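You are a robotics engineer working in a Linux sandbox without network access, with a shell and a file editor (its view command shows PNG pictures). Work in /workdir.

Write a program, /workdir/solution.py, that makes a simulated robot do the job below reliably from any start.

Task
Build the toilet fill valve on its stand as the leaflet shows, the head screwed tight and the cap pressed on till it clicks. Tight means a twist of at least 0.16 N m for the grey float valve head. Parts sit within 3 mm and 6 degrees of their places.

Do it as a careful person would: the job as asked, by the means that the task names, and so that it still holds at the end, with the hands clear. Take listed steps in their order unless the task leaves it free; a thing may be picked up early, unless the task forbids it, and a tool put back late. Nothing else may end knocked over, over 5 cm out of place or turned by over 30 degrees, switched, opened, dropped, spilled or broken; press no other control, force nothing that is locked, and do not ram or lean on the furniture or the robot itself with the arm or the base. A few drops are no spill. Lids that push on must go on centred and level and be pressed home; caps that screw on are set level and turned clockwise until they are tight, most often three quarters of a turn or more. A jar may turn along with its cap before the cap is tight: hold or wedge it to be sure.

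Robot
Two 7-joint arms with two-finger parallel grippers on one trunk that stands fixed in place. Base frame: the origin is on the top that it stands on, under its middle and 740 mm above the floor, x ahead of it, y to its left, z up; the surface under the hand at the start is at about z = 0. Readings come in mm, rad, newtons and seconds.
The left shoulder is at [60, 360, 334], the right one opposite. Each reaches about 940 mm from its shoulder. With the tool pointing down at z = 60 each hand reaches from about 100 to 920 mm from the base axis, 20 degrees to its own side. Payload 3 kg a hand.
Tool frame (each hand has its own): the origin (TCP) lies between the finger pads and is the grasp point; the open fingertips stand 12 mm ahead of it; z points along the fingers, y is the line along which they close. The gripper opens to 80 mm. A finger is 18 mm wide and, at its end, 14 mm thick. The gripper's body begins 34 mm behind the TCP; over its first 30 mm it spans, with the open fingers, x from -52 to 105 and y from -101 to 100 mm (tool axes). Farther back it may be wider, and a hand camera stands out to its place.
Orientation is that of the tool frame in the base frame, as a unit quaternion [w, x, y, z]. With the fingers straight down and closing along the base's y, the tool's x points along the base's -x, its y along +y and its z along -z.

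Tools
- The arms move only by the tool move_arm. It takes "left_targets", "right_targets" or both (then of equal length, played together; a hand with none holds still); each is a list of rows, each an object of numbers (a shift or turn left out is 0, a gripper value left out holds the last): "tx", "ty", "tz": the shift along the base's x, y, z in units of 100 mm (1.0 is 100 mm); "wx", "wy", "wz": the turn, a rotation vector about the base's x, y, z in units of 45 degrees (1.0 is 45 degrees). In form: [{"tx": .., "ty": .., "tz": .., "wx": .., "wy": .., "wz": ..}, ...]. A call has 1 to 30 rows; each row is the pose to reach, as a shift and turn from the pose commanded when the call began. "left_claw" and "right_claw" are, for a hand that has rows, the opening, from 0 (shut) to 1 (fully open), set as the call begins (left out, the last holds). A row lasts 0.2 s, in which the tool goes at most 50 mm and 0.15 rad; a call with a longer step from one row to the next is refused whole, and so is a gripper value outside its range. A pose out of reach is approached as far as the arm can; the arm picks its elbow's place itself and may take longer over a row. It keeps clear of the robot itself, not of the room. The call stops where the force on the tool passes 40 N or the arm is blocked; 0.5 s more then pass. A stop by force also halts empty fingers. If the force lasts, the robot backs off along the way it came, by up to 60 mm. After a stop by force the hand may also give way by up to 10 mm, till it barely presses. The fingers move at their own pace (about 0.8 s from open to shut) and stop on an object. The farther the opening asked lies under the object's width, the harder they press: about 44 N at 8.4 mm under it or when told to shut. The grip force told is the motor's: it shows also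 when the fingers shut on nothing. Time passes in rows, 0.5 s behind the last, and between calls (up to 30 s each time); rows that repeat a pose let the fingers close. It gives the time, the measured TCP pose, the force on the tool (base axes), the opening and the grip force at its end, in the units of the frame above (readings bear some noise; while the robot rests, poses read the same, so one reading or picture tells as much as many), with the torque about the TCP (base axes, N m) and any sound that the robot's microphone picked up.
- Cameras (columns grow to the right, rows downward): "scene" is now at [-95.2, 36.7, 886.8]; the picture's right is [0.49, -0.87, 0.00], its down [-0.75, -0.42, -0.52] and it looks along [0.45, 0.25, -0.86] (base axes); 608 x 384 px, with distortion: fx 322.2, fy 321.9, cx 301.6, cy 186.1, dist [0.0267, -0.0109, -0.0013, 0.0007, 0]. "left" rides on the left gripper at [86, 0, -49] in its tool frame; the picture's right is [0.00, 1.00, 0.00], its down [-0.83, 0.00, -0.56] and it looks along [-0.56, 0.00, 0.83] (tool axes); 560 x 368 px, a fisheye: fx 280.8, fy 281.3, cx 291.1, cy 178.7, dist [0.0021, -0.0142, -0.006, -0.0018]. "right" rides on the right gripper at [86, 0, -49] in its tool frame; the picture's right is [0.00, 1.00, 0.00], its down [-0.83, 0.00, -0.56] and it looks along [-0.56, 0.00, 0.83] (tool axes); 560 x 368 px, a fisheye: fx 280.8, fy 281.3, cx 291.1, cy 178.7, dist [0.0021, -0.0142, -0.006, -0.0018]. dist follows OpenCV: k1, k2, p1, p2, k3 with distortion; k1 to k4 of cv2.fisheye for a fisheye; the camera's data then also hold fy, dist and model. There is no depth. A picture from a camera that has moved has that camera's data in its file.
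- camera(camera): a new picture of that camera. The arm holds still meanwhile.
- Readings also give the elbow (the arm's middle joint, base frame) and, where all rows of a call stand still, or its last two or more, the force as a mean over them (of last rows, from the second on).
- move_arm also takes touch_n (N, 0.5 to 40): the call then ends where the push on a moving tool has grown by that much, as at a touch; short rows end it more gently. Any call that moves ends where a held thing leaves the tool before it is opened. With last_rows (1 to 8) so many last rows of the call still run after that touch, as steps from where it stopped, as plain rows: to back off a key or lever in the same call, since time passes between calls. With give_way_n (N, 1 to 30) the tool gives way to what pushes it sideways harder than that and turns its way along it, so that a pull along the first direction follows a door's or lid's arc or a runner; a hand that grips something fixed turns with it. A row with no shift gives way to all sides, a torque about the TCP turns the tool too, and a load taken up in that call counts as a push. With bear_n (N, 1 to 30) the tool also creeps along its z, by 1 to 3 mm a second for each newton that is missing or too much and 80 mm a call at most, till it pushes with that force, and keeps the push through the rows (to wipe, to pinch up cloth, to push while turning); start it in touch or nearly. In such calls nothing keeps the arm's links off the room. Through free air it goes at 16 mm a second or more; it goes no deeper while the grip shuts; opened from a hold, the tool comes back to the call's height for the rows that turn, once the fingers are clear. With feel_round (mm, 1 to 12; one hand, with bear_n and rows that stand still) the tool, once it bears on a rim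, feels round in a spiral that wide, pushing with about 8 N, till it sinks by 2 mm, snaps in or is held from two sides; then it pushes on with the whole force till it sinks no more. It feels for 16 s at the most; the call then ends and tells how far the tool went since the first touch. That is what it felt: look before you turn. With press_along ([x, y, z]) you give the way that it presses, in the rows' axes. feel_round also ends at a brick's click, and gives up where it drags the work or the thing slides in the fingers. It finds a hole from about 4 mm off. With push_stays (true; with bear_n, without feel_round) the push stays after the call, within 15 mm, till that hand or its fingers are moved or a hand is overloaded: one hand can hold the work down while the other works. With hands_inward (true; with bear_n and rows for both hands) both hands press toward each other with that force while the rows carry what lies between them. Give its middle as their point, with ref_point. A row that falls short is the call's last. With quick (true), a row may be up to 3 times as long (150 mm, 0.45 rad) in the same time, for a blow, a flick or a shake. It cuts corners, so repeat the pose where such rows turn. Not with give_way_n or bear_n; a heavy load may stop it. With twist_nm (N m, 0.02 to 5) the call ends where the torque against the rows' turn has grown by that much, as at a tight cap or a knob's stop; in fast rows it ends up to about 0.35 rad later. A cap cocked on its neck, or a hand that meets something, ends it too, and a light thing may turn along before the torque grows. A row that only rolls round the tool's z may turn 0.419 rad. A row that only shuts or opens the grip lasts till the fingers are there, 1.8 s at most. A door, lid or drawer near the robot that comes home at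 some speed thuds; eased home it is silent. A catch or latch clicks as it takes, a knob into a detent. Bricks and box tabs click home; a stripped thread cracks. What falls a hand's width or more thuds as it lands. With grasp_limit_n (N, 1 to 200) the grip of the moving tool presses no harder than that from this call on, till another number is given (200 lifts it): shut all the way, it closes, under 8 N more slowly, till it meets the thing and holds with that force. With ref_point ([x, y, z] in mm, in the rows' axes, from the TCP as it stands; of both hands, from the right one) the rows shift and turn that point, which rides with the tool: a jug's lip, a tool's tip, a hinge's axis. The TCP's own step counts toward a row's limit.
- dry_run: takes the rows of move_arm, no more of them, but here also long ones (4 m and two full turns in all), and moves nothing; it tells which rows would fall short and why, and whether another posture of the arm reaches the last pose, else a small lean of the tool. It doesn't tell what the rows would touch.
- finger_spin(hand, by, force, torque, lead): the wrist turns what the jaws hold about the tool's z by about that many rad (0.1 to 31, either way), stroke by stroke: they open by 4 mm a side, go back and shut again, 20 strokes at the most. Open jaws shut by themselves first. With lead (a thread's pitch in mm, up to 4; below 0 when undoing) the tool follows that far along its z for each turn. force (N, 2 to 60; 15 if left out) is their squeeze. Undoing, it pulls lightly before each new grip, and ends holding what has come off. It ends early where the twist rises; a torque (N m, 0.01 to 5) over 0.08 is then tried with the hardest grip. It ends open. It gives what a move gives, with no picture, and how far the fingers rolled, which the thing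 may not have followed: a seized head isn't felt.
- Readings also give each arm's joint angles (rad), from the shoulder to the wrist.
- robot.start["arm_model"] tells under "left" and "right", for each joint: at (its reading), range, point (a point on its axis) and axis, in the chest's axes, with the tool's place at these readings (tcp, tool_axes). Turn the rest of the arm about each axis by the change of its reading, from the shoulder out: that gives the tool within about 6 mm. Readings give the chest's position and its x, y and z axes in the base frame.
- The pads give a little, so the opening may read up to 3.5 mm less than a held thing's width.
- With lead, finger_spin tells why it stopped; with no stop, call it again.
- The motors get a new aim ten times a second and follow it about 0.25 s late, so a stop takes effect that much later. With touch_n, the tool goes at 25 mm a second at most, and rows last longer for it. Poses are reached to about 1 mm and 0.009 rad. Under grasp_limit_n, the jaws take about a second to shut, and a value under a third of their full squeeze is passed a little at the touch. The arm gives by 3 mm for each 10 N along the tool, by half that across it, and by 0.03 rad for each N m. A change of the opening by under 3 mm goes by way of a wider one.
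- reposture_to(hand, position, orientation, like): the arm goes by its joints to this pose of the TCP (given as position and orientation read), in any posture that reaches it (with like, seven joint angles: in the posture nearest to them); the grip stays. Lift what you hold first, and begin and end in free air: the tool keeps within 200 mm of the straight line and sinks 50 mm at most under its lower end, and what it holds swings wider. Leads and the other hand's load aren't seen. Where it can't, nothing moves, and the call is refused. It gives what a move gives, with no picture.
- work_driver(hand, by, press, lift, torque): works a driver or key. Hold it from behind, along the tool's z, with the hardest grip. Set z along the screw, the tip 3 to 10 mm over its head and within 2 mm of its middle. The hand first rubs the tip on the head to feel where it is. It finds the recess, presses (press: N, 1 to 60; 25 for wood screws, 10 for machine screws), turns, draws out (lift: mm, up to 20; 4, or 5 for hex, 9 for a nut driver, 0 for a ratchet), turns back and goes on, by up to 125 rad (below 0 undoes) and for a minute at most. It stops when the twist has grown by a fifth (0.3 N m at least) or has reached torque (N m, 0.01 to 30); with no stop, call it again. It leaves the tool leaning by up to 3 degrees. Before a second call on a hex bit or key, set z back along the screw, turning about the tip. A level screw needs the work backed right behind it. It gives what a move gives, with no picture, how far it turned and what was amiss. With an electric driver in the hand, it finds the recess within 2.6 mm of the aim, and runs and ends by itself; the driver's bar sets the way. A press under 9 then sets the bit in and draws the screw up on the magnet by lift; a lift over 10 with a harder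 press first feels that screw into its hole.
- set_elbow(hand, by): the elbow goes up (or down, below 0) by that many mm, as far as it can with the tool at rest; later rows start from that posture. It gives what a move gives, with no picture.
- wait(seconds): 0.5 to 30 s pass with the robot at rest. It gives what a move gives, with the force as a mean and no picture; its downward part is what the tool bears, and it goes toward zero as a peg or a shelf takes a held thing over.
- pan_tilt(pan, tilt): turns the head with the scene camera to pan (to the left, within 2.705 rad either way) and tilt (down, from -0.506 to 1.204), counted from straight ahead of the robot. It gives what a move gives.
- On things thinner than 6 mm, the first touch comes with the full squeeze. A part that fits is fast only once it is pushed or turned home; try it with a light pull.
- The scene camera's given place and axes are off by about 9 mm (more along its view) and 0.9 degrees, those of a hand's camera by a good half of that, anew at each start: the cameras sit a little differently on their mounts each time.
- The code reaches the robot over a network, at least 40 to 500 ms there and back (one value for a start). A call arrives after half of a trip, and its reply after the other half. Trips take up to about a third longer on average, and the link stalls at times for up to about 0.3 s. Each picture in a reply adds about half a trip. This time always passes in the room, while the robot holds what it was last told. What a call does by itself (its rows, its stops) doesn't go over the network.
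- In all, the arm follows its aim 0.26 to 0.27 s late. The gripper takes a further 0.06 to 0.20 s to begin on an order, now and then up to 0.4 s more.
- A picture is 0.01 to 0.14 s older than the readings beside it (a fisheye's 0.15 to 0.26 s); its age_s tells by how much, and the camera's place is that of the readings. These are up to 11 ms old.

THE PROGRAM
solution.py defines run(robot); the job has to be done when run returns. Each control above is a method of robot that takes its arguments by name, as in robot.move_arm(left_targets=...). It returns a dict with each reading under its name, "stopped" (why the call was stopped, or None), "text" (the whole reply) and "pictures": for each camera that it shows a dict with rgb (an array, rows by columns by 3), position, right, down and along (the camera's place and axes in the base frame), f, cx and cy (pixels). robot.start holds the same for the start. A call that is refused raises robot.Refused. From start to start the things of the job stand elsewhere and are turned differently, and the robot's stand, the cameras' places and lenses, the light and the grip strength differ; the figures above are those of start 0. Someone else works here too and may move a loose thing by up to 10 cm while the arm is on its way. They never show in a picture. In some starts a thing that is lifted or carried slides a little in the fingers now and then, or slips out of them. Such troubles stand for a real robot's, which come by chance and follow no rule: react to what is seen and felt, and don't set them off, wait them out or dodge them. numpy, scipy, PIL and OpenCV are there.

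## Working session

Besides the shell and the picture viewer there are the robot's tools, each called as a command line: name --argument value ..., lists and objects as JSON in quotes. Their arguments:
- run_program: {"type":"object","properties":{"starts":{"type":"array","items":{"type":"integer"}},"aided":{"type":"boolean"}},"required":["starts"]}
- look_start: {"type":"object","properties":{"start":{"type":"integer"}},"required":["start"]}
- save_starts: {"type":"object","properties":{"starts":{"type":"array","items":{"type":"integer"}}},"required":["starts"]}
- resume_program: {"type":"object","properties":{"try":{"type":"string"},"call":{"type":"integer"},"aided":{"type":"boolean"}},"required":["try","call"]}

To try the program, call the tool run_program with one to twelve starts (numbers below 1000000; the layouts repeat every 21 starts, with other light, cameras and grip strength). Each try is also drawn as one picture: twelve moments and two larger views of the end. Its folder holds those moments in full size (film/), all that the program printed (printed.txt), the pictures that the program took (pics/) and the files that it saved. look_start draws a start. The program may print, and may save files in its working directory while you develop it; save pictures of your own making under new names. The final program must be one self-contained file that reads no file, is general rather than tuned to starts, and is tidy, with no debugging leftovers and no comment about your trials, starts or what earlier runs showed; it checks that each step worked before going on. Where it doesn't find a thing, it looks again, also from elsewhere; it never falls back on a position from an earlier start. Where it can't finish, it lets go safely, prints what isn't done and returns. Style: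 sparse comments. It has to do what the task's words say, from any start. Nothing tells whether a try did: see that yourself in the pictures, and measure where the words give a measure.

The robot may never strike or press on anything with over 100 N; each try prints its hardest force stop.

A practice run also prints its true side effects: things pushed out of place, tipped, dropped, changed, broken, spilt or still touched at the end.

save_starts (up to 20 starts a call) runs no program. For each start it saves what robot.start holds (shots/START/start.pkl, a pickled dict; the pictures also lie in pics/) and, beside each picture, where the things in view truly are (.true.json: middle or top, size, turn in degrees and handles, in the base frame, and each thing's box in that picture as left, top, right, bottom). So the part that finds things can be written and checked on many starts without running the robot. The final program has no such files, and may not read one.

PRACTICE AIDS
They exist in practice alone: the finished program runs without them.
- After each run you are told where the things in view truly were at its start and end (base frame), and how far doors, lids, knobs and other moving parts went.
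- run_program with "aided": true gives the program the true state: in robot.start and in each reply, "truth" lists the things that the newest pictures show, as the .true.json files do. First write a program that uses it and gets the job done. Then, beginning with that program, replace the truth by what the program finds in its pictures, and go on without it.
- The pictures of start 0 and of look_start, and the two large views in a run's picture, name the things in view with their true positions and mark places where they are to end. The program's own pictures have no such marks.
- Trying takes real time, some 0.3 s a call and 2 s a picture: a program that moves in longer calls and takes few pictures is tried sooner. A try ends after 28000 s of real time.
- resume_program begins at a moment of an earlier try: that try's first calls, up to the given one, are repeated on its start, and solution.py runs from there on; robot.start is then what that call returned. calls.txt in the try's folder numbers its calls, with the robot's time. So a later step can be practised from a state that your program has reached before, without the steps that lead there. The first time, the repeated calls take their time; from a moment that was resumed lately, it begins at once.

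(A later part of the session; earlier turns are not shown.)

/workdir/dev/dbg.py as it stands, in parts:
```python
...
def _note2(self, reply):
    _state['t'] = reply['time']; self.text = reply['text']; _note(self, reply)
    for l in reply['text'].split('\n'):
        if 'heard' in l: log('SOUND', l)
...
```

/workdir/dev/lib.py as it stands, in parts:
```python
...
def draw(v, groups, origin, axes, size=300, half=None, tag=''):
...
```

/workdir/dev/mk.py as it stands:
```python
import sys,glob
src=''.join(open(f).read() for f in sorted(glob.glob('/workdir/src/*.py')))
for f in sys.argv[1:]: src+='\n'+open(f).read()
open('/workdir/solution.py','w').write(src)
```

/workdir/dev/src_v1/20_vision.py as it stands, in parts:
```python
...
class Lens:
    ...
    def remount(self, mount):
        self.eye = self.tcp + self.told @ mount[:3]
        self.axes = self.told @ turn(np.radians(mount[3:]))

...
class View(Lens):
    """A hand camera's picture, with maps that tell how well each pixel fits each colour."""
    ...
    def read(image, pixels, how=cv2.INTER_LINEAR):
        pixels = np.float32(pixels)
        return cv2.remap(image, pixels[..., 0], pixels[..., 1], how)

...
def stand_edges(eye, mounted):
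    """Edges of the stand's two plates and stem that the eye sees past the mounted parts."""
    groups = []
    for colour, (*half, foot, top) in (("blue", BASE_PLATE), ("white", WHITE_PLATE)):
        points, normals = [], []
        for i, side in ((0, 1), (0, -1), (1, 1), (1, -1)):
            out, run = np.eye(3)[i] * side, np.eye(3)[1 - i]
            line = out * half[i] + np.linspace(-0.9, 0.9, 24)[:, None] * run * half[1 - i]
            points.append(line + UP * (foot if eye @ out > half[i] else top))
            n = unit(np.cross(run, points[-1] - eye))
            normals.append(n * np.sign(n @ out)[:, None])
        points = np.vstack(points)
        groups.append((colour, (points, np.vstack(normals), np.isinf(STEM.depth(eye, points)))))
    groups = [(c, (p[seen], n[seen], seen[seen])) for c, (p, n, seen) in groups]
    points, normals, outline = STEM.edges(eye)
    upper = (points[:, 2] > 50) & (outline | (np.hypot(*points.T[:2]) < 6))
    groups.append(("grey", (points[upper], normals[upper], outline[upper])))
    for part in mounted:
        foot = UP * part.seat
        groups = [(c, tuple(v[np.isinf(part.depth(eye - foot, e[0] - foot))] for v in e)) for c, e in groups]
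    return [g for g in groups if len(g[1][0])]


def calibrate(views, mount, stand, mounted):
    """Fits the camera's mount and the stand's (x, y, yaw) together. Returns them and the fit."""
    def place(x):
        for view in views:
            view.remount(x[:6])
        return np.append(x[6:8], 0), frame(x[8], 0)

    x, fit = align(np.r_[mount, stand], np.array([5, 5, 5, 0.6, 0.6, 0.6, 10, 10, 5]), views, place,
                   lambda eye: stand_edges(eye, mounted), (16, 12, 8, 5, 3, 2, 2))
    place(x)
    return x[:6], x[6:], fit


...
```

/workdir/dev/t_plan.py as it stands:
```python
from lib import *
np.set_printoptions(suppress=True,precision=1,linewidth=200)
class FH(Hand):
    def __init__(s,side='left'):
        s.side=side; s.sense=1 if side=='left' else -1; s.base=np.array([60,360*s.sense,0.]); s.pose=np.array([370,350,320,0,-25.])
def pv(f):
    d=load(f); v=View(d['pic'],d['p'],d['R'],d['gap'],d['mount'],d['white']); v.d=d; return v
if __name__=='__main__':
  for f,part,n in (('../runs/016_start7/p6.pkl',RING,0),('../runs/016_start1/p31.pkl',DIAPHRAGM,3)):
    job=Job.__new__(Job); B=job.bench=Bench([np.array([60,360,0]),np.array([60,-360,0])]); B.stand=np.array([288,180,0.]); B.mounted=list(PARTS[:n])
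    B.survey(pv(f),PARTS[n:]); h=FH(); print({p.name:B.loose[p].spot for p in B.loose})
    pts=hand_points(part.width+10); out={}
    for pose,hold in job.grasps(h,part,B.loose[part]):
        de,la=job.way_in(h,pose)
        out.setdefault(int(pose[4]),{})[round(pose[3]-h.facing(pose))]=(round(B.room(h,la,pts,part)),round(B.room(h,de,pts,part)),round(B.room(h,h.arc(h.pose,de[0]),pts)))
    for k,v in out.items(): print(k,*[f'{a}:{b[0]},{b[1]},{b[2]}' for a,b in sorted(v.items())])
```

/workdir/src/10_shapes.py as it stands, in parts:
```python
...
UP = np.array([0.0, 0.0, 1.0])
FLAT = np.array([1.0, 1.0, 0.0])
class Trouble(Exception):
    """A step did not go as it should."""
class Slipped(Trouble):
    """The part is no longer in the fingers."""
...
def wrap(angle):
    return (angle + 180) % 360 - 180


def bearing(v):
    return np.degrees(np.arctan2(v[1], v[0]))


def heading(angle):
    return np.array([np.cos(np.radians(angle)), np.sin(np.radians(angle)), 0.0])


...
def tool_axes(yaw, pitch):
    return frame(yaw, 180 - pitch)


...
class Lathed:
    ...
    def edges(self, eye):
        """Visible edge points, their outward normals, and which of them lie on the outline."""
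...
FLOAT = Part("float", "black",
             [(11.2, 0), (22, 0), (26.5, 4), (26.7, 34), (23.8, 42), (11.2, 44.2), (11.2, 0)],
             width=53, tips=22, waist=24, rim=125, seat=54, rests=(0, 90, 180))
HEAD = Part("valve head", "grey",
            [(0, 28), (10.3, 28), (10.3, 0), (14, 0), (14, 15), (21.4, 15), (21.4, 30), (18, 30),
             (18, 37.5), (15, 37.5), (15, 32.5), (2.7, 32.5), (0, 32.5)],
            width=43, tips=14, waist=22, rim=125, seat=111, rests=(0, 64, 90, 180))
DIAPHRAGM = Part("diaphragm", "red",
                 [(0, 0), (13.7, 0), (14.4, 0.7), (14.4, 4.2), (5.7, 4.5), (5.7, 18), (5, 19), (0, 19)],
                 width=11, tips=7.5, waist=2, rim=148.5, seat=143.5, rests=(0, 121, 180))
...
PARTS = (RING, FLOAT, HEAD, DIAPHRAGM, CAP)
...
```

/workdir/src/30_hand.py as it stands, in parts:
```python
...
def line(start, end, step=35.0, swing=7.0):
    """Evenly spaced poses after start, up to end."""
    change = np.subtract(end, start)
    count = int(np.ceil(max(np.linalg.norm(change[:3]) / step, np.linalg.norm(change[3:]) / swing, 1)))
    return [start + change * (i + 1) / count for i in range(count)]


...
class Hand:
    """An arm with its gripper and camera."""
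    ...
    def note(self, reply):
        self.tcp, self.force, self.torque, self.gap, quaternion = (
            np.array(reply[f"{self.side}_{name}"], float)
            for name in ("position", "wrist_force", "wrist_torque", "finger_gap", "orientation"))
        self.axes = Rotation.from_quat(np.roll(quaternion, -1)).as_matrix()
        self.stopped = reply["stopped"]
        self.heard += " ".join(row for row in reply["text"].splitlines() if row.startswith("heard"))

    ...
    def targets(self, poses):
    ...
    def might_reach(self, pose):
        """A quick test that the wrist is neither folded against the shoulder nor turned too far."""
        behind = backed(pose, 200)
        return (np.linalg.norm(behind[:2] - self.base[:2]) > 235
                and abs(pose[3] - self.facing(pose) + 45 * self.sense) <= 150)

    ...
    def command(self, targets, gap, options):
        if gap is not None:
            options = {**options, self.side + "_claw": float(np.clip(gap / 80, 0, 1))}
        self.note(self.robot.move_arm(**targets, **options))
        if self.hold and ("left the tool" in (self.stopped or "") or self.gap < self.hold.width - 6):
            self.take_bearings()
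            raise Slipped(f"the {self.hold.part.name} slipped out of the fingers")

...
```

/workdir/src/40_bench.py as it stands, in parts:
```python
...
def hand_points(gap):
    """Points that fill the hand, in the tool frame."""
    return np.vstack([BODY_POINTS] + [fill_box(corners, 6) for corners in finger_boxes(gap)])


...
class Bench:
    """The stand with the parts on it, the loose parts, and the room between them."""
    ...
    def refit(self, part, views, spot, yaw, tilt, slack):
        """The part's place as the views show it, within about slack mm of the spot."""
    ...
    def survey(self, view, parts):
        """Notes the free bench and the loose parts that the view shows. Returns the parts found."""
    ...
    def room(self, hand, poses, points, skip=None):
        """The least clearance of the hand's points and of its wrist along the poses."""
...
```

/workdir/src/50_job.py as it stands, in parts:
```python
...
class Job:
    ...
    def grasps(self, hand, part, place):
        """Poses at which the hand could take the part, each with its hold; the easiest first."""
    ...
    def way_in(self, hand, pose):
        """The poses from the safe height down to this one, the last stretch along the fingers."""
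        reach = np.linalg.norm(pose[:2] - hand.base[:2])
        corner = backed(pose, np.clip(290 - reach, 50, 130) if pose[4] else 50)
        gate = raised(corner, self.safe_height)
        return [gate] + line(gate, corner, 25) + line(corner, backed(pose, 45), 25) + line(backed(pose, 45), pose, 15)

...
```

```bash
cd /workdir && cut -c1-200 runs/020_start1/log.txt | grep -v -E "stroke"; 
```

```text
[24s p5] calibrate left [ 4.62  1.27 -4.92  0.37 -0.25  0.26] [288.19 179.84  -0.1 ] 0.7
[28s p5] elbow ['left_joint angles: [-0.192, -0.447, 0.201, 2.505, 0.075, 1.513, -0.051]', 'left_elbow: [-1.1, 331.3, 652.6]'] None
[28s p6] survey ('lock ring', [277.7, 322.7], 0, 0.56) ('float', [406.4, 277.5], 0, 0.47) ('diaphragm', [204.8, 274.5], 0, 0.8) ('top cap', [296.9, 496.6], 0, 0.68) ('valve head', [383.8, 365.7], 0, 0
[28s p6] plan left [277.67 322.69  16.02  -9.73 -16.  ] [  0.    16.02 -16.  ] 16
[34s p7] near [278.04 322.64] -0.07 0.03 0.0
Trouble: the lock ring is no longer where it was seen.
[34s p7] recover [289.9 321.3  59.6] [ 379.1 -250.4  379.7]
[43s p7] elbow ['left_joint angles: [-0.195, -0.452, 0.202, 2.506, 0.075, 1.515, -0.051]', 'left_elbow: [-0.4, 331.0, 652.2]'] None
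[43s p8] survey ('lock ring', [227.1, 346.1], 0, 0.57) ('float', [406.2, 277.2], 0, 0.56) ('diaphragm', [204.7, 274.2], 0, 0.8) ('top cap', [296.8, 496.1], 0, 0.68) ('valve head', [383.7, 365.2], 0, 0
[43s p8] plan left [227.13 346.06  16.95  -4.77 -32.  ] [  0.    16.95 -32.  ] 16
[49s p9] near [227.55 345.84] 0.15 0.46 0.77
[53s p9] grip 32.8 [0.7 0.3 0.6] [ 0.55  0.16 -0.55]
[53s p10] in hand [ 0.71 -0.48  0.14] 0.57 1.0 32.8
[57s p11] in hand [ 0.62 -0.31  0.41] 0.65 0.99 32.8
[59s p12] in hand [ 0.71 -0.41  0.43] 0.69 1.0 32.8
[64s p12] touched [  0.55   0.1  112.3 ] [-0.3 -0.1 -0.5] None
[66s p12] set on [ 0.55  0.2  80.2 ] [ 0.1 -0.2  0.1] None
[75s p14] inspect lock ring [-0.08  0.8  -0.21  0.75 -0.4 ] 0.73 0.8 [([288.0, 180.0, 47.0], 0)]
[79s p14] elbow ['left_joint angles: [-0.508, -0.497, 0.483, 2.501, 0.175, 1.531, -0.169]', 'left_elbow: [2.4, 286.1, 645.1]'] None
[79s p15] survey ('float', [406.2, 277.6], 0, 0.55) ('diaphragm', [204.6, 274.6], 0, 0.79) ('top cap', [296.6, 496.7], 0, 0.72) ('valve head', [383.8, 365.3], 0, 0.36)
[79s p15] plan left [406.19 277.58  34.   -13.39   0.  ] [ 0. 34.  0.] 16
[84s p16] near [406.35 277.56] -1.24 0.6 0.65
[90s p16] grip 52.7 [0.2 0.5 0. ] [0.05 0.14 0.3 ]
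[90s p17] in hand [ 0.36  0.09 -1.21] 0.6 0.7 52.7
[93s p18] in hand [ 0.07  0.16 -0.13] 0.55 0.48 52.7
[95s p19] in hand [ 0.06  0.12 -0.05] 0.56 0.55 52.7
[100s p19] touched [  0.61   0.17 113.3 ] [ 0.4 -0.3 -0.4] None
[103s p19] set on [ 0.31 -0.53 63.2 ] [-0.1  0.1 -0.3] None
[111s p21] inspect float [ 0.03 -0.44  0.27 -0.11 -0.07] 0.58 0.54 [([288.0, 180.0, 76.0], 0)]
[116s p21] elbow ['left_joint angles: [-0.042, -0.435, 0.061, 2.501, 0.026, 1.517, 0.005]', 'left_elbow: [1.5, 353.9, 658.8]'] None
[116s p22] survey ('diaphragm', [204.6, 274.4], 0, 0.9) ('top cap', [296.7, 496.7], 0, 0.72) ('valve head', [383.8, 365.1], 0, 0.32)
[116s p22] plan left [383.82 365.05  26.     0.89   0.  ] [ 0. 26.  0.] 16
[120s p23] near [382.48 366.9 ] -10.67 0.53 0.72
[126s p23] grip 43.1 [1.2 0.5 0.5] [-0.88 -0.4  -0.3 ]
[126s p24] in hand [-0.46  0.05  0.44] 0.41 0.53 43.1
[130s p25] in hand [-0.24  1.89  0.19] 0.48 0.56 43.1
[130s p25] SLID [ 0.22  1.84 -0.25]
[133s p26] in hand [-0.22  0.27 -0.44] 0.47 0.53 43.1
[137s p26] touched [ -0.26  -0.18 122.16] [-1.   1.6  0.1] stopped in row 7 (left hand): 
[143s p26] felt [ -0.52   0.25 116.96] [0.3 0.9 0.5] stopped in row 5 (left hand): it sank and bears again, or is held from two sides; the commanded pose is now the measured one
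[143s p26] set on [ -0.52   0.25 116.96] [0.3 0.9 0.5] stopped in row 5 (left hand): it sank and bears again, or is held from two sides; the commanded pose is now the measured one
[248s p26] twist [287.4  181.1  133.2  -59.33  -0.21] [-1.2 -0.1  0.1] -0.01
[252s p26] twist [287.4  181.1  133.2  -66.33  -0.21] [0.4 0.6 0. ] 0.12
[256s p26] twist [287.4  181.1  133.2  -71.73  -0.21] [-0.1 -0.4  0.1] 0.19
[260s p26] twist [287.4  181.1  133.2  -75.11  -0.21] [2.6 2.5 0.9] 0.24
[263s p26] twist [287.4  181.1  133.2  -78.11  -0.21] [ 4.7  0.3 -0.3] 0.25
[267s p26] twist [287.4  181.1  133.2  -81.11  -0.21] [ 2.9  2.3 -0.3] 0.48
[275s p28] inspect valve head [ 0.89 -0.14 -0.55 -0.53 -1.26] 0.5 0.68 [([288.0, 180.0, 130.0], 0)]
[278s p28] elbow ['left_joint angles: [-0.499, -0.492, 0.476, 2.496, 0.169, 1.534, -0.161]', 'left_elbow: [1.8, 285.3, 647.3]'] None
[278s p29] survey ('diaphragm', [204.8, 274.4], 0, 0.8) ('top cap', [296.7, 496.4], 0, 0.69)
[301s p33] calibrate right [-4.8  -6.51 -5.1  -0.82  0.91  0.33] [288.22 179.74  -0.09] 0.8
[301s p33] plan right [204.76 274.38  21.11 167.15  12.  ] [ 0.   21.11 12.  ] 16
[308s p34] near [204.72 274.52] 0.3 0.81 1.0
[312s p34] grip 11.1 [-0.4 -0.7  0.5] [ 0.08 -0.92  0.09]
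[312s p35] in hand [-1.41  0.59 -1.86] 0.61 1.0 11.1
[316s p36] in hand [-1.36  0.54 -2.52] 0.59 1.0 11.1
[316s p36] plan right [344.9  359.74  21.2   68.4   12.  ] [-0.28 21.2  12.  ] 16
[325s p36] put down [ 0.4  -0.24  0.3 ] None
[340s p36] elbow ['left_joint angles: [-0.298, -0.456, 0.298, 2.503, 0.105, 1.52, -0.087]', 'left_elbow: [-0.9, 314.3, 652.8]'] None
[340s p37] survey ('diaphragm', [346.0, 359.8], 0, 0.82) ('top cap', [297.0, 496.5], 0, 0.72)
[340s p37] plan left [345.96 359.78  19.5   -0.04   0.  ] [ 0.  19.5  0. ] 16
[345s p38] near [345.86 359.94] 0.15 0.77 1.0
[350s p38] grip 10.8 [-0.2  0.  -0.3] [-0.06 -0.54 -0.5 ]
[350s p39] in hand [-1.24  0.72 -0.37] 0.8 1.0 10.8
[354s p40] in hand [-1.69  1.04  0.19] 0.76 0.91 10.8
[356s p41] in hand [-1.4   0.73  0.37] 0.76 1.0 10.8
[360s p41] touched [  0.22  -0.46 147.  ] [-0.4  0.1  0.3] stopped in row 6 (left hand): 
[367s p41] felt [ -0.24   0.07 142.6 ] [0.1 0.4 1.3] stopped in row 5 (left hand): it sank and bears again, or is held from two sides; the commanded pose is now the measured one
[367s p41] set on [ -0.24   0.07 142.6 ] [0.1 0.4 1.3] stopped in row 5 (left hand): it sank and bears again, or is held from two sides; the commanded pose is now the measured one
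[375s p43] inspect diaphragm [-0.25 -0.37 -0.03 -2.81 -2.5 ] 0.58 0.76 [([288.0, 180.0, 153.0], 0)]
[380s p43] elbow ['left_joint angles: [-0.415, -0.478, 0.401, 2.503, 0.141, 1.524, -0.131]', 'left_elbow: [2.2, 299.8, 653.2]'] None
[380s p44] survey ('top cap', [296.7, 496.5], 0, 0.73)
[380s p44] plan left [296.71 496.52  19.    29.97   0.  ] [ 0. 19.  0.] 16
[385s p45] near [296.28 496.76] -1.2 0.64 1.0
[390s p45] grip 43.4 [-0.7 -0.2 -0.7] [ 0.32 -0.66 -0.1 ]
[390s p46] in hand [-0.49  0.62  0.17] 0.65 0.99 43.4
[394s p47] in hand [-0.54  0.76 -0.05] 0.51 0.72 43.0
[397s p48] in hand [-0.39  0.64 -0.04] 0.6 0.93 43.0
[402s p48] touched [  0.31  -0.09 142.2 ] [0.  0.9 0.8] stopped in row 9 (left hand): 
[404s p48] SOUND heard: snap
[404s p48] set on [  0.12   0.04 141.  ] [-4.8  2.  20. ] None
Giving up: the left arm stopped on its way (out of reach).
Not fitted: top cap.
```

```bash
cd /workdir && cut -c1-170 runs/020_start3/log.txt | grep -v -E "stroke|twist|in hand"; echo; cut -c1-170 runs/020_start5/log.txt | head -48 | grep -v elbow
```

```text
[25s p5] calibrate left [-2.74 -0.32 -5.12 -0.02 -0.07  0.25] [287.46 179.55  -0.23] 0.78
[29s p5] elbow ['left_joint angles: [-0.187, -0.447, 0.197, 2.508, 0.07, 1.508, -0.047]', 'left_elbow: [-1.3, 331.5, 652.4]'] None
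[29s p6] survey ('lock ring', [218.7, 321.1], 0, 0.6) ('float', [382.4, 216.1], 0, 0.62) ('diaphragm', [158.1, 271.1], 0, 0.81) ('top cap', [359.5, 432.5], 0, 0.56) ('val
[29s p6] plan left [218.74 321.14  16.95 -13.75 -32.  ] [  0.    16.95 -32.  ] 16
[35s p7] near [217.62 321.23] -0.27 0.07 0.04
Trouble: the lock ring is no longer where it was seen.
[35s p7] recover [243.5 314.3  55.9] [ 379.  -247.9  381.5]
[44s p7] elbow ['left_joint angles: [-0.188, -0.452, 0.195, 2.503, 0.072, 1.52, -0.052]', 'left_elbow: [-3.9, 332.3, 652.5]'] None
[44s p8] survey ('lock ring', [291.2, 288.3], 0, 0.54) ('float', [381.9, 216.5], 0, 0.63) ('diaphragm', [158.2, 271.3], 0, 0.83) ('top cap', [359.5, 432.3], 0, 0.47) ('va
[44s p8] plan left [291.15 288.34  15.14 -47.22  -8.  ] [ 0.   15.14 -8.  ] 16
[50s p9] near [291.14 288.44] 0.51 0.71 0.99
[56s p9] grip 33.0 [ 0.   0.  -0.1] [ 0.06  0.86 -1.54]
[66s p12] touched [  0.04   0.54 113.1 ] [ 0.1  0.6 -0.9] None
[68s p12] set on [ 0.04  0.74 82.9 ] [ 0.  -0.7 -0.7] None
[77s p14] inspect lock ring [-0.26  0.43  0.01 -0.17  0.99] 0.75 0.8 [([288.0, 180.0, 47.0], 0)]
[82s p14] elbow ['left_joint angles: [-0.456, -0.485, 0.443, 2.501, 0.152, 1.531, -0.138]', 'left_elbow: [1.2, 291.4, 647.8]'] None
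[82s p15] survey ('float', [382.2, 215.8], 0, 0.63) ('diaphragm', [157.9, 270.8], 0, 0.83) ('top cap', [359.8, 432.3], 0, 0.63) ('valve head', [400.9, 328.7], 0, 0.46)
[82s p15] plan left [382.15 215.81  34.   -24.11   0.  ] [ 0. 34.  0.] 16
[87s p16] near [382.27 216.85] 0.86 0.62 0.9
[92s p16] grip 53.5 [ 0.5  0.4 -0.7] [ 0.13  0.15 -0.2 ]
[103s p19] touched [  1.07   0.31 113.2 ] [ 0.5 -0.4 -0.7] None
[106s p19] set on [-0.73  0.21 62.3 ] [-0.1  0.9  0. ] None
[114s p21] inspect float [-0.86 -0.38  0.23 -0.26 -0.08] 0.51 0.55 [([287.0, 180.0, 76.0], 0)]
[119s p21] elbow ['left_joint angles: [-0.503, -0.504, 0.483, 2.496, 0.173, 1.539, -0.166]', 'left_elbow: [0.9, 284.1, 647.0]'] None
[119s p22] survey ('diaphragm', [158.0, 271.5], 0, 0.78) ('top cap', [360.1, 432.7], 0, 0.68) ('valve head', [401.0, 329.6], 0, 0.43)
[119s p22] plan left [401.04 329.63  26.    -5.09   0.  ] [ 0. 26.  0.] 16
[123s p23] near [400.28 329.75] 1.54 0.58 0.63
Trouble: the left arm stopped on its way (out of reach).
[124s p23] recover [402.4 331.   46.1] [ 379.3 -247.4  381.5]
[134s p23] elbow ['left_joint angles: [-0.478, -0.501, 0.463, 2.51, 0.168, 1.529, -0.154]', 'left_elbow: [-2.8, 288.6, 649.0]'] None
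[134s p24] survey ('diaphragm', [158.4, 271.2], 0, 0.84) ('top cap', [359.2, 432.6], 0, 0.57) ('valve head', [401.1, 329.9], 0, 0.5)
[134s p24] plan left [401.12 329.91  26.    -5.04   0.  ] [ 0. 26.  0.] 16
[138s p25] near [400.61 329.67] -2.35 0.58 0.69
[144s p25] grip 42.7 [0.5 0.1 0.7] [1.09 0.83 1.6 ]
[155s p28] touched [  0.55   0.37 122.2 ] [-0.4  0.2  0.8] stopped in row 7 (left hand): 
[160s p28] felt [ -0.04   0.85 116.9 ] [0.9 1.  0.3] stopped in row 5 (left hand): it sank and bears again, or is held from two sides; the commanded pose is now the measu
[160s p28] set on [ -0.04   0.85 116.9 ] [0.9 1.  0.3] stopped in row 5 (left hand): it sank and bears again, or is held from two sides; the commanded pose is now the mea
Trouble: the left arm stopped on its way (out of reach).
[214s p28] recover [285.1 174.9 138.4] [ 379.3 -247.5  381.5]
[226s p30] inspect valve head [ 0.41 -0.74  2.64 -1.84 -0.39] 0.49 0.66 [([288.0, 180.0, 133.0], 0)]
[316s p32] inspect valve head [ 0.71 -0.9  -0.6  -1.59 -0.98] 0.5 0.65 [([288.0, 180.0, 130.0], 0)]
[320s p32] elbow ['left_joint angles: [-0.504, -0.499, 0.48, 2.503, 0.166, 1.525, -0.187]', 'left_elbow: [3.9, 283.8, 645.5]'] None
[320s p33] survey ('diaphragm', [158.1, 271.6], 0, 0.83) ('top cap', [359.3, 433.1], 0, 0.62)
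[342s p37] calibrate right [-3.84  1.86  8.25 -0.95  0.27 -0.35] [287.59 179.25   0.09] 0.79
[342s p37] plan right [158.11 271.56  22.47 126.17  33.  ] [ 0.   22.47 33.  ] 16
[348s p38] near [160.43 268.53] 1.3 0.73 1.0
[353s p38] grip 11.1 [-0.5  0.3 -0.9] [-0.43  0.27  0.03]
[358s p40] SLID [-6.21  1.51 -1.69]
[358s p40] plan right [156.27  86.58  24.01  77.84  31.31] [-5.74 24.01 31.31] 16
Trouble: the right arm stopped on its way (out of reach).
[366s p40] recover [343.5 636.8 381.9] [152.3  59.4  89.6]
[368s p41] plan right [159.23  86.72  24.01 107.84  31.31] [-5.74 24.01 31.31] 16
[376s p41] put down [-1.43  0.98  1.19] None
[394s p41] elbow ['left_joint angles: [-0.326, -0.452, 0.319, 2.498, 0.108, 1.517, -0.096]', 'left_elbow: [4.6, 313.7, 652.6]'] None
[394s p42] survey ('diaphragm', [156.9, 91.3], 0, 0.91) ('top cap', [359.6, 432.7], 0, 0.6)
[394s p42] plan left [156.94  91.31  19.5  -70.16   0.  ] [ 0.  19.5  0. ] 16
[403s p43] near [156.55  89.9 ] -9.44 0.8 1.0
[408s p43] grip 11.0 [ 0.9 -0.2 -0.7] [-2.05 -1.7   0.5 ]
[419s p46] touched [ -0.68  -0.25 147.2 ] [1.2 0.6 0.6] stopped in row 6 (left hand): 
[425s p46] felt [  0.13   0.06 142.39] [1.3 0.4 0.4] stopped in row 5 (left hand): it sank and bears again, or is held from two sides; the commanded pose is now the measu
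[425s p46] set on [  0.13   0.06 142.39] [1.3 0.4 0.4] stopped in row 5 (left hand): it sank and bears again, or is held from two sides; the commanded pose is now the mea
[434s p48] inspect diaphragm [ 0.02 -0.57 -0.39 -3.33 -0.43] 0.55 0.74 [([288.0, 180.0, 153.0], 0)]
[438s p48] elbow ['left_joint angles: [-0.37, -0.471, 0.356, 2.499, 0.124, 1.527, -0.115]', 'left_elbow: [0.3, 306.7, 650.6]'] None
[438s p49] survey ('top cap', [360.1, 432.3], 0, 0.62)
[438s p49] plan left [360.14 432.27  19.    13.54   0.  ] [ 0. 19.  0.] 16
[442s p50] near [360.13 432.43] 2.34 0.7 1.0
[448s p50] grip 43.6 [ 0.4  0.1 -0.6] [-0.13 -0.43 -1.6 ]
[459s p53] touched [  0.49  -1.07 148.  ] [-0.3  0.2  1. ] stopped in row 5 (left hand): 
[462s p53] SOUND heard: snap
[462s p53] felt [  0.08   0.49 141.1 ] [0.  0.7 0.2] stopped in row 5 (left hand): it sank and bears again, or is held from two sides; the commanded pose is now the measu
[465s p53] set on [  0.35   0.38 140.8 ] [-6.1  5.1 18.6] None
Giving up: the left arm stopped on its way (out of reach).
Not fitted: top cap.

[24s p5] calibrate left [ 8.54 -0.82 -3.01 -0.62 -0.03  0.02] [288.23 179.85   0.26] 0.71
[28s p6] survey ('lock ring', [201.1, 288.1], 0, 0.69) ('float', [390.8, 279.3], 0, 0.67) ('diaphragm', [368.0, 357.0], 0, 0.84) ('top cap', [337.8, 492.1], 0, 0.78) ('va
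[28s p6] plan left [201.08 288.12  16.95  18.   -32.  ] [  0.    16.95 -32.  ] 16
[34s p7] near [200.71 287.88] -0.42 0.64 0.89
Trouble: the left arm stopped on its way (out of reach).
[35s p7] recover [228.3 293.8  54.1] [ 379.6 -251.4  379.8]
[47s p8] survey ('lock ring', [201.1, 287.8], 0, 0.69) ('float', [391.1, 279.1], 0, 0.61) ('diaphragm', [367.8, 356.7], 0, 0.81) ('top cap', [337.8, 491.4], 0, 0.74) ('va
[47s p8] plan left [201.14 287.76  16.95  17.89 -32.  ] [  0.    16.95 -32.  ] 16
[53s p9] near [200.81 287.73] 0.31 0.62 0.86
[58s p9] grip 32.5 [-0.2 -0.1  0.5] [-0.51  1.07  0.95]
[58s p10] in hand [ 0.41 -0.82  0.  ] 0.63 1.0 32.5
[62s p11] in hand [ 0.38 -0.75 -0.1 ] 0.72 1.0 32.5
[64s p12] in hand [ 0.45 -0.8  -0.17] 0.72 1.0 32.5
[69s p12] touched [ -0.4    0.43 113.2 ] [-0.7 -0.4 -0.2] None
[71s p12] set on [-0.1   0.23 79.4 ] [ 0.1 -0.2 -0.4] None
[81s p14] inspect lock ring [-0.44  0.84 -0.34  0.98  0.29] 0.72 0.8 [([288.0, 180.0, 47.0], 0)]
[86s p15] survey ('float', [391.3, 278.9], 0, 0.66) ('diaphragm', [368.2, 356.6], 0, 0.85) ('top cap', [337.7, 491.4], 0, 0.73) ('valve head', [389.2, 418.5], 0, 0.38)
[86s p15] plan left [391.3  278.94  34.   -13.75   0.  ] [ 0. 34.  0.] 16
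[91s p16] near [390.45 279.09] 1.98 0.55 0.75
[96s p16] grip 53.1 [ 0.2  0.6 -0.1] [-1.75  0.21 -1.1 ]
[96s p17] in hand [ 0.9  -0.26 -0.57] 0.57 0.84 53.1
Trouble: the float slipped out of the fingers.
[100s p17] recover [390.5 279.  184.4] [ 379.6 -250.8  379.8]
[108s p18] survey ('float', [401.7, 199.5], 90, 0.68) ('diaphragm', [367.7, 356.2], 0, 0.8) ('top cap', [337.8, 491.5], 0, 0.74) ('valve head', [388.8, 418.5], 0, 0.42)
[133s p22] calibrate right [-0.9  -1.17 -0.49 -0.57 -0.11  0.05] [287.9  180.13   0.04] 0.76
Trouble: the float is out of reach.
[133s p22] recover [347.8 637.5 380.2] [289.1 179.7 185.2]
[150s p23] survey ('float', [401.2, 200.5], 90, 0.66) ('diaphragm', [367.7, 356.2], 0, 0.81) ('top cap', [337.7, 491.1], 0, 0.86) ('valve head', [389.0, 417.6], 0, 0.47)
Trouble: the float is out of reach.
[158s p23] recover [346.7 639.4 380.3] [ 377.8 -250.9  380.3]
[168s p24] survey ('float', [401.2, 200.1], 90, 0.57) ('diaphragm', [367.8, 356.5], 0, 0.84) ('top cap', [338.0, 491.2], 0, 0.83) ('valve head', [388.7, 418.5], 0, 0.41)
Trouble: the float is out of reach.
[177s p24] recover [344.1 639.7 379.3] [ 379.1 -250.7  380. ]
[184s p25] survey ('float', [401.9, 201.7], 90, 0.54) ('diaphragm', [368.1, 357.5], 0, 0.82) ('top cap', [337.7, 492.3], 0, 0.77) ('valve head', [389.3, 419.2], 0, 0.63)
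Trouble: the float is out of reach.
[190s p25] recover [344.5 638.4 380.7] [ 379.1 -250.7  380. ]
[198s p26] survey ('float', [402.4, 201.6], 90, 0.54) ('diaphragm', [368.6, 357.3], 0, 0.81) ('top cap', [338.2, 492.1], 0, 0.76) ('valve head', [389.9, 419.1], 0, 0.65)
Trouble: the float is out of reach.
[204s p26] recover [342.1 641.  380.6] [ 378.6 -249.9  380. ]
```

```bash
cd /workdir && grep -n "" runs/020_start1/calls.txt | tail -14; cat > dev/x_aim.py <<'E'
def run(robot):
    a = Hand(robot,'left')
    def mv(p, step=35):
        p = np.array(p, float); poses = line(a.pose, p, step); L = np.linalg.norm(p[:3]-a.aim)
        a.command(a.targets(poses), None, {}); a.pose = p; a.aim = p[:3].copy(); a.aim_axes = tool_axes(*p[3:])
        print(f'm{L:.0f}', a.tcp - a.aim, end=' ')
    def st(n):
        a.command({'left_targets': [{'tz': 0.0}]*n}, None, {}); print(f's{n}', a.tcp - a.aim, end=' ')
    for p in ([370,350,320,0,-25],[300,200,200,-30,0],[330,600,330,40,0],[370,350,150,0,0],[370,350,320,0,-25],[300,200,200,-30,0]):
        mv(p); st(1); st(1); st(3); mv(np.add(p,[0,0,5,0,0])); mv(np.add(p,[0,0,-20,0,0]))
        mv(np.add(p,[0,60,40,0,0]))
        a.note(robot.set_elbow(hand='left', by=300)); print('e', a.tcp - a.aim, end=' '); st(1); print()
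    r = robot.wait(seconds=0.5); print(list(r))
E
python3 dev/mk.py dev/dbg.py dev/x_aim.py
```

```text
285:285 391.2 s move_arm
286:286 394.2 s move_arm
287:287 394.3 s camera
288:288 394.6 s dry_run
289:289 397.1 s move_arm
290:290 397.2 s camera
291:291 398.4 s move_arm
292:292 399.1 s move_arm
293:293 401.6 s move_arm
294:294 404.2 s move_arm
295:295 406.2 s move_arm
296:296 407.1 s move_arm
297:297 408.3 s move_arm
298:298 412.3 s move_arm
```

run_program --starts '[3]' --aided true

```text
start 3: the program ran to its end; ended at 59 s after 55 calls; force stops 0; side effects: none; picture: runs/021_start3/film.png
truly, at the start (base frame, mm): yellow lock ring middle [219.0, 321.0, 7.0], turned -74.0 degrees; black float middle [383.0, 217.0, 22.0], turned -101.0 degrees; red diaphragm middle [158.0, 271.0, 10.0], turned -90.0 degrees; grey float valve head middle [401.0, 330.0, 19.0], turned -106.0 degrees; teal top cap middle [360.0, 433.0, 14.0], turned -111.0 degrees; fill valve leaflet middle [568.0, 282.0, 133.0], turned -87.0 degrees; mixer lever middle [249.0, -137.0, 128.0], turned -35.0 degrees; chrome dome middle [268.0, -110.0, 100.0], turned -35.0 degrees; mixer leaflet middle [547.0, -240.0, 133.0], turned -90.0 degrees
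truly, at the end (base frame, mm): yellow lock ring middle [219.0, 321.0, 7.0], turned -74.0 degrees; black float middle [383.0, 217.0, 22.0], turned -101.0 degrees; red diaphragm middle [158.0, 271.0, 10.0], turned -90.0 degrees; grey float valve head middle [401.0, 330.0, 19.0], turned -106.0 degrees; teal top cap middle [360.0, 433.0, 14.0], turned -111.0 degrees; fill valve leaflet middle [568.0, 282.0, 133.0], turned -87.0 degrees; chrome dome middle [268.0, -110.0, 100.0], turned -35.0 degrees; mixer lever middle [249.0, -137.0, 128.0], turned -35.0 degrees; mixer leaflet middle [547.0, -240.0, 133.0], turned -90.0 degrees
m232 [-3.1 -0.8 -0.2] s1 [-3.  -0.6 -0.5] s1 [-3.  -0.6 -0.5] s3 [-3.  -0.6 -0.5] m5 [-2.6 -0.1 -0.4] m25 [-2.4  0.2  0.1] m85 [-0.8 -0.6  0.2] e [-1.  -0.5  0.2] s1 [-1.  -0.5  0.1] 
m273 [-0.3  1.4 -0.9] s1 [-0.3  1.4 -0.9] s1 [-0.3  1.4 -1. ] s3 [-0.3  1.4 -0.9] m5 [ 0.3  0.7 -1.1] m25 [-1.   1.1 -0.7] m85 [ 1.5  0.4 -0.6] e [1.8 0.5 0. ] s1 [1.8 0.5 0.1] 
m353 [ 1.4  2.6 -0.5] s1 [ 1.6  2.1 -0.6] s1 [ 1.6  2.1 -0.6] s3 [ 1.6  2.1 -0.6] m5 [ 0.8 -0.3 -0.2] m25 [1.6 0.5 0.4] m85 [ 1.2 -0.4 -1.4] e [ 1.4 -0.3 -1.8] s1 [ 1.4 -0.3 -1.8] 
m382 [-2.8 -0.5 -3.8] s1 [-2.8 -0.6 -3.9] s1 [-2.8 -0.5 -3.9] s3 [-2.8 -0.5 -3.9] m5 [-2.2 -0.1 -2.5] m25 [-3.1  0.4 -2.8] m85 [-1.3  0.5 -0.2] e [-1.   0.3 -0.5] s1 [-0.9  0.3 -0.5] 
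m143 [-1.5 -0.1 -2.8] s1 [-1.   0.  -2.5] s1 [-1.  -0.1 -2.5] s3 [-1.   0.  -2.5] m5 [-0.8  0.  -2.1] m25 [-0.8  0.8 -2.2] m85 [-1.9  0.9  1. ] e [-1.7  0.8  0.5] s1 [-1.7  0.7  0.6] 
m273 [ 1.1  1.3 -0.6] s1 [ 1.2  1.3 -0.5] s1 [ 1.2  1.3 -0.5] s3 [ 1.2  1.3 -0.5] m5 [ 0.4  1.  -0.7] m25 [ 0.1  1.3 -0.3] m85 [ 2.   0.4 -1.6] e [ 2.1  0.2 -1.9] s1 [ 2.2  0.2 -1.9] 
['stopped', 'text', 'time', 'left_position', 'left_orientation', 'left_wrist_force', 'left_mean force', 'left_wrist_torque', 'left_finger_gap', 'left_gripper_force', 'left_joint angles', 'left_elbow', 'right_position', 'right_orientation', 'right_wrist_force', 'right_mean force', 'right_wrist_torque', 'right_finger_gap', 'right_gripper_force', 'right_joint angles', 'right_elbow', 'chest position', 'chest axes', 'head pan, tilt', 'truth', 'pictures']
```

```bash
cd /workdir/dev && cat > t_ly.py <<'E'
from t_plan import *
job=Job.__new__(Job); B=job.bench=Bench([np.array([60,360,0]),np.array([60,-360,0])]); B.stand=np.array([288,180,0.]); B.mounted=list(PARTS[:1]); B.disturbed={FLOAT}
job.left=FH(); job.right=FH('right')
v=pv('../runs/020_start5/p18.pkl'); B.survey(v,PARTS[1:]); pl=B.loose[FLOAT]; print(pl.spot,pl.yaw,pl.tilt,pl.fit,pl.fill)
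for yaw,tilt in [(0,0),(0,180)]+[(y,90) for y in range(0,360,30)]:
    q=B.refit(FLOAT,[v],pl.spot,yaw,tilt,7); print(tilt,yaw,round(q.yaw),round(q.fit,2),round(q.fill,2),end=' | ')
print()
for pose,hold in job.grasps(job.left,FLOAT,pl):
    print(pose,job.left.might_reach(pose),B.room(job.left,job.way_in(job.left,pose),hand_points(63),FLOAT))
a=draw(v,[FLOAT.edges((v.eye-pl.foot)@pl.axes)],pl.foot,pl.axes,368)
cv2.imwrite('../pics/m.png',np.hstack([v.rgb[::-1,::-1,::-1].astype(np.uint8),a]))
E
python3 t_ly.py
```

```text
[401.7 199.5] 277.46189022373943 90 0.7360547580352368 0.930278
0 0 5 0.42 0.64 | 180 0 -12 0.4 0.65 | 90 0 0 0.41 0.96 | 90 30 28 0.32 0.61 | 90 60 60 0.27 0.51 | 90 90 99 0.63 0.94 | 90 120 102 0.6 0.93 | 90 150 156 0.29 0.61 | 90 180 177 0.46 0.94 | 90 210 205 0.35 0.5 | 90 240 237 0.31 0.37 | 90 270 277 0.74 0.93 | 90 300 282 0.54 0.89 | 90 330 339 0.34 0.64 | 
[402.2 196.2  29.   97.5  33. ] False -38.08974109241573
[402.1 196.8  28.6  97.5  24. ] False -36.11759436395445
[402.1 196.9  27.2 -82.5 -58. ] True -47.75690720462762
[402.1 196.3  27.7 -82.5 -53. ] True -45.78536397298896
[402.  197.4  27.9  97.5  12. ] False -33.92657497875362
[402.2 195.9  28.3 -82.5 -47. ] True -43.49438142712096
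[402.2 195.9  28.8 -82.5 -40. ] True -40.55261447060289
[402.2 196.2  29.  -82.5 -32. ] True -37.84432182807043
```

View /workdir/pics/m.png

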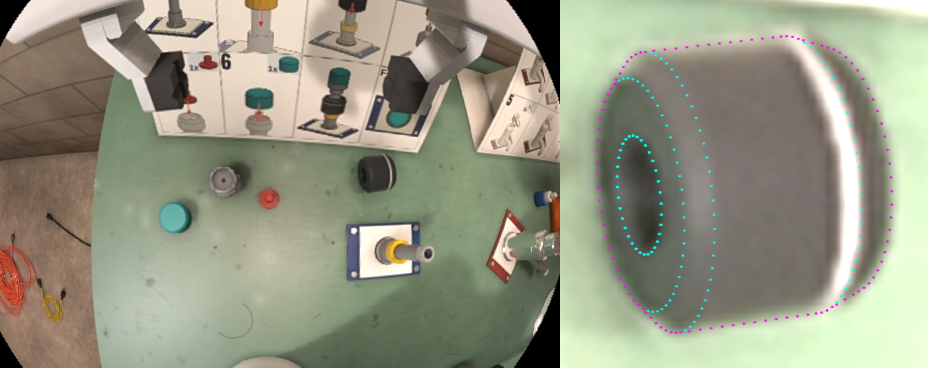

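```bash
cd /workdir && cat > src/30_hand.py <<'E'


# ---------------------------------------------------------------- moving

def line(start, end, step=35.0, swing=7.0):
    """Evenly spaced poses after start, up to end."""
    change = np.subtract(end, start)
    count = int(np.ceil(max(np.linalg.norm(change[:3]) / step, np.linalg.norm(change[3:]) / swing, 1)))
    return [start + change * (i + 1) / count for i in range(count)]


def backed(pose, distance):
    """The pose drawn back along the fingers."""
    return pose - np.r_[tool_axes(*pose[3:])[:, 2] * distance, 0, 0]


def raised(pose, height):
    return np.r_[pose[:2], max(pose[2], height), pose[3:]]


class Hand:
    """An arm with its gripper and camera."""

    def __init__(self, robot, side):
        self.robot, self.side = robot, side
        self.base = np.array(robot.start["arm_model"][side]["point"][0]) * FLAT
        self.sense = np.sign(self.base[1])
        self.heard = ""
        self.hold = None
        self.way_out = []
        self.note(robot.start)
        picture = robot.start["pictures"][side]
        told = np.array([picture["right"], picture["down"], picture["along"]])
        self.mount = np.r_[told @ (picture["position"] - self.tcp), 0, 0, 0]
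        self.white = None
        self.calibrated = False

    def note(self, reply):
        self.tcp, self.torque, self.gap, quaternion = (
            np.array(reply[f"{self.side}_{name}"], float)
            for name in ("position", "wrist_torque", "finger_gap", "orientation"))
        self.axes = Rotation.from_quat(np.roll(quaternion, -1)).as_matrix()
        yaw = self.wrist_yaw(self.tcp, bearing(self.axes[:, 1]) - 90)
        self.pose = np.r_[self.tcp, yaw, np.degrees(np.arctan2(self.axes[:, 2] @ heading(yaw), -self.axes[2, 2]))]
        self.stopped = reply["stopped"]
        self.heard += " ".join(row for row in reply["text"].splitlines() if row.startswith("heard"))

    def facing(self, point):
        return bearing(point[:2] - self.base[:2])

    def wrist_yaw(self, point, yaw):
        """The same yaw, counted as the wrist joint's range needs it at that point."""
        middle = self.facing(point) - 45 * self.sense
        return middle + wrap(yaw - middle)

    def arc(self, end):
        """Poses from here to the end, round the arm's base."""
        ends = [np.r_[np.linalg.norm(p[:2] - self.base[:2]), self.facing(p), p[2:]] for p in (self.pose, end)]
        change = ends[1] - ends[0]
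        length = np.linalg.norm([change[0], np.radians(change[1]) * max(ends[0][0], ends[1][0]), change[2]])
        count = int(np.ceil(max(length / 35, np.linalg.norm(change[3:]) / 7, 1)))
        steps = (ends[0] + change * (i + 1) / count for i in range(count))
        return [np.r_[(self.base + heading(s[1]) * s[0])[:2], s[2:]] for s in steps]

    def rows(self, poses):
        rows, last = [], np.zeros(3)
        for pose in poses:
            spin = Rotation.from_matrix(tool_axes(*pose[3:]) @ self.axes.T).as_rotvec()
            if np.linalg.norm(spin - last) > np.pi:
                spin *= 1 - 2 * np.pi / np.linalg.norm(spin)
            last = spin
            row = np.r_[(pose[:3] - self.tcp) / 100, spin / (np.pi / 4)]
            rows.append(dict(zip(("tx", "ty", "tz", "wx", "wy", "wz"), row.round(5).tolist())))
        return rows

    def might_reach(self, pose):
        """A quick test that the wrist is neither folded against the shoulder nor turned too far."""
        behind = backed(pose, 200)
        return (np.linalg.norm(behind[:2] - self.base[:2]) > 235
                and abs(pose[3] - self.facing(pose) + 45 * self.sense) <= 150)

    def reaches(self, poses):
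        some = [poses[i] for i in np.unique(np.linspace(0, len(poses) - 1, 30).round().astype(int))]
        return "fall short" not in self.robot.dry_run(**{self.side + "_targets": self.rows(some)})["text"]

    def command(self, rows, gap=None, **options):
        """Plays the rows, and tells whether they ran without a stop."""
        if gap is not None:
            options[self.side + "_claw"] = float(np.clip(gap / 80, 0, 1))
        self.note(self.robot.move_arm(**{self.side + "_targets": rows}, **options))
        if self.hold and ("left the tool" in (self.stopped or "") or self.gap < self.hold.width - 8):
            raise Slipped(f"the {self.hold.part.name} slipped out of the fingers")
        return not self.stopped

    def follow(self, poses, gap=None, **options):
        for i in range(0, len(poses), 24):
            stretch = poses[i:i + 24]
            if not self.command(self.rows(stretch), gap, **options) or np.linalg.norm(self.tcp - stretch[-1][:3]) > 15:
                raise Trouble(f"the {self.side} arm stopped on its way ({self.stopped or 'out of reach'})")

    def go(self, pose, gap=None, within=4.0):
        """Goes straight to the pose, and corrects till it is that near."""
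        for _ in range(4):
            self.follow(line(self.pose, pose), gap)
            if np.linalg.norm(self.tcp - pose[:3]) < within:
                return

    def travel(self, pose, gap=None):
        self.follow(self.arc(np.array(pose, float)), gap)

    def lower(self, depth, step, force):
        """Goes down by that much, or till it touches with that force. Tells whether it touched."""
        steps = np.linspace(0, depth, int(np.clip(depth / step, 1, 30)) + 1)[1:]
        return not self.command([{"tz": float(-s / 100)} for s in steps], touch_n=force)

    def spin(self, angle, **options):
        """Turns clockwise on the spot, and tells whether it got all the way."""
        steps = np.linspace(0, angle, int(np.ceil(angle / 10)) + 1)[1:]
        return self.command([{"wz": float(-s / 45)} for s in steps], **options)

    def stay(self, rows, gap=None, **options):
        self.command([{"tz": 0.0}] * rows, gap, **options)

    def bear(self, force, rows, **options):
        """Creeps down until it pushes with that force."""
        self.stay(rows, bear_n=force, press_along=[0, 0, -1], **options)

    def grip(self):
        self.stay(1, gap=0, grasp_limit_n=200)
        self.stay(2)

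    def release(self):
        self.hold = None
        self.stay(4, gap=self.gap + 14)

    def withdraw(self, height):
        """Goes up to that height, by the way it came down."""
        poses = [pose for pose in self.way_out if pose[2] > self.pose[2] + 1] or [self.pose]
        self.follow(line(self.pose, poses[0]) + poses[1:] + line(poses[-1], raised(poses[-1], height)))
        self.way_out = []

    def twist(self):
        """The torque against a clockwise turn, as a mean of several readings."""
        readings = []
        for _ in range(4):
            self.stay(1)
            readings.append(self.torque[2])
        return np.mean(readings)

    def raise_elbow(self):
        self.note(self.robot.set_elbow(hand=self.side, by=300))

    def look(self):
        picture = self.robot.camera(camera=self.side)["pictures"][self.side]
        view = View(picture, self.tcp, self.axes, self.gap, self.mount, self.white)
        self.white = view.white
        return view
E
python3 - <<'E'
s=open('/workdir/src/20_vision.py').read()
s=s.replace('''    return [g for g in groups if len(g[1][0])]
''','''    if HEAD in mounted:
        points, normals, outline = HEAD.edges(eye - UP * HEAD.seat)
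        top = (points[:, 2] > 29) & (mounted[-1] is HEAD or np.hypot(*points.T[:2]) > 14.5)
        groups.append(("grey", (points[top] + UP * HEAD.seat, normals[top], outline[top])))
    return [g for g in groups if len(g[1][0])]
''')
s=s.replace('''def calibrate(views, mount, stand, mounted):
    """Fits the camera's mount and the stand's (x, y, yaw) together. Returns them and the fit."""''','''def calibrate(views, mount, stand, doubt, mounted):
    """Fits the camera's mount and the stand's (x, y, yaw), known to within doubt. Returns them and the fit."""''')
s=s.replace("np.array([5, 5, 5, 0.6, 0.6, 0.6, 10, 10, 5])","np.array([5, 5, 5, 0.6, 0.6, 0.6, doubt, doubt, 5])")
open('/workdir/src/20_vision.py','w').write(s)
s=open('/workdir/dev/dbg.py').read()
s=s.replace("self.text = reply['text']; _note","self.text = reply['text']; self.force = np.array(reply[self.side + '_wrist_force']); _note")
open('/workdir/dev/dbg.py','w').write(s)
E
cd dev; cat > t_rcal.py <<'E'
from t_plan import *
for run,ns,near,spot in (('020_start1',(30,31,32,33),34,(204,274)),('020_start3',(34,35,36,37),38,(158,271))):
  for doubt in (10,0.1):
    vs=[pv(f'../runs/{run}/p{n}.pkl') for n in ns]; m0=vs[0].d['mount']
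    m,st,fit=calibrate(vs,m0,np.array([288,180,0.]),doubt,list(PARTS[:3]))
    B=Bench([np.array([60,360,0])]); B.stand=st
    v=pv(f'../runs/{run}/p{near}.pkl'); v.remount(m); q=B.refit(DIAPHRAGM,[v],np.array(spot),0,0,6)
    print(run,np.round(m-m0,2).tolist(),st,round(fit,2),q.spot,round(q.fit,2))
E
python3 t_rcal.py
```

```text
020_start1 [-4.16, -5.55, -5.18, -0.64, 0.79, 0.31] [288.1 179.8  -0.1] 0.69 [203.7 274.3] 0.79
020_start1 [-4.16, -5.55, -5.17, -0.65, 0.8, 0.3] [288.1 179.8  -0.1] 0.69 [203.7 274.3] 0.79
020_start3 [-2.84, 3.69, 8.35, -0.6, 0.15, -0.56] [287.5 179.5   0.3] 0.67 [158.3 270.1] 0.8
020_start3 [-2.83, 3.72, 8.34, -0.6, 0.14, -0.56] [287.6 179.6   0.2] 0.67 [158.2 270.2] 0.8
```

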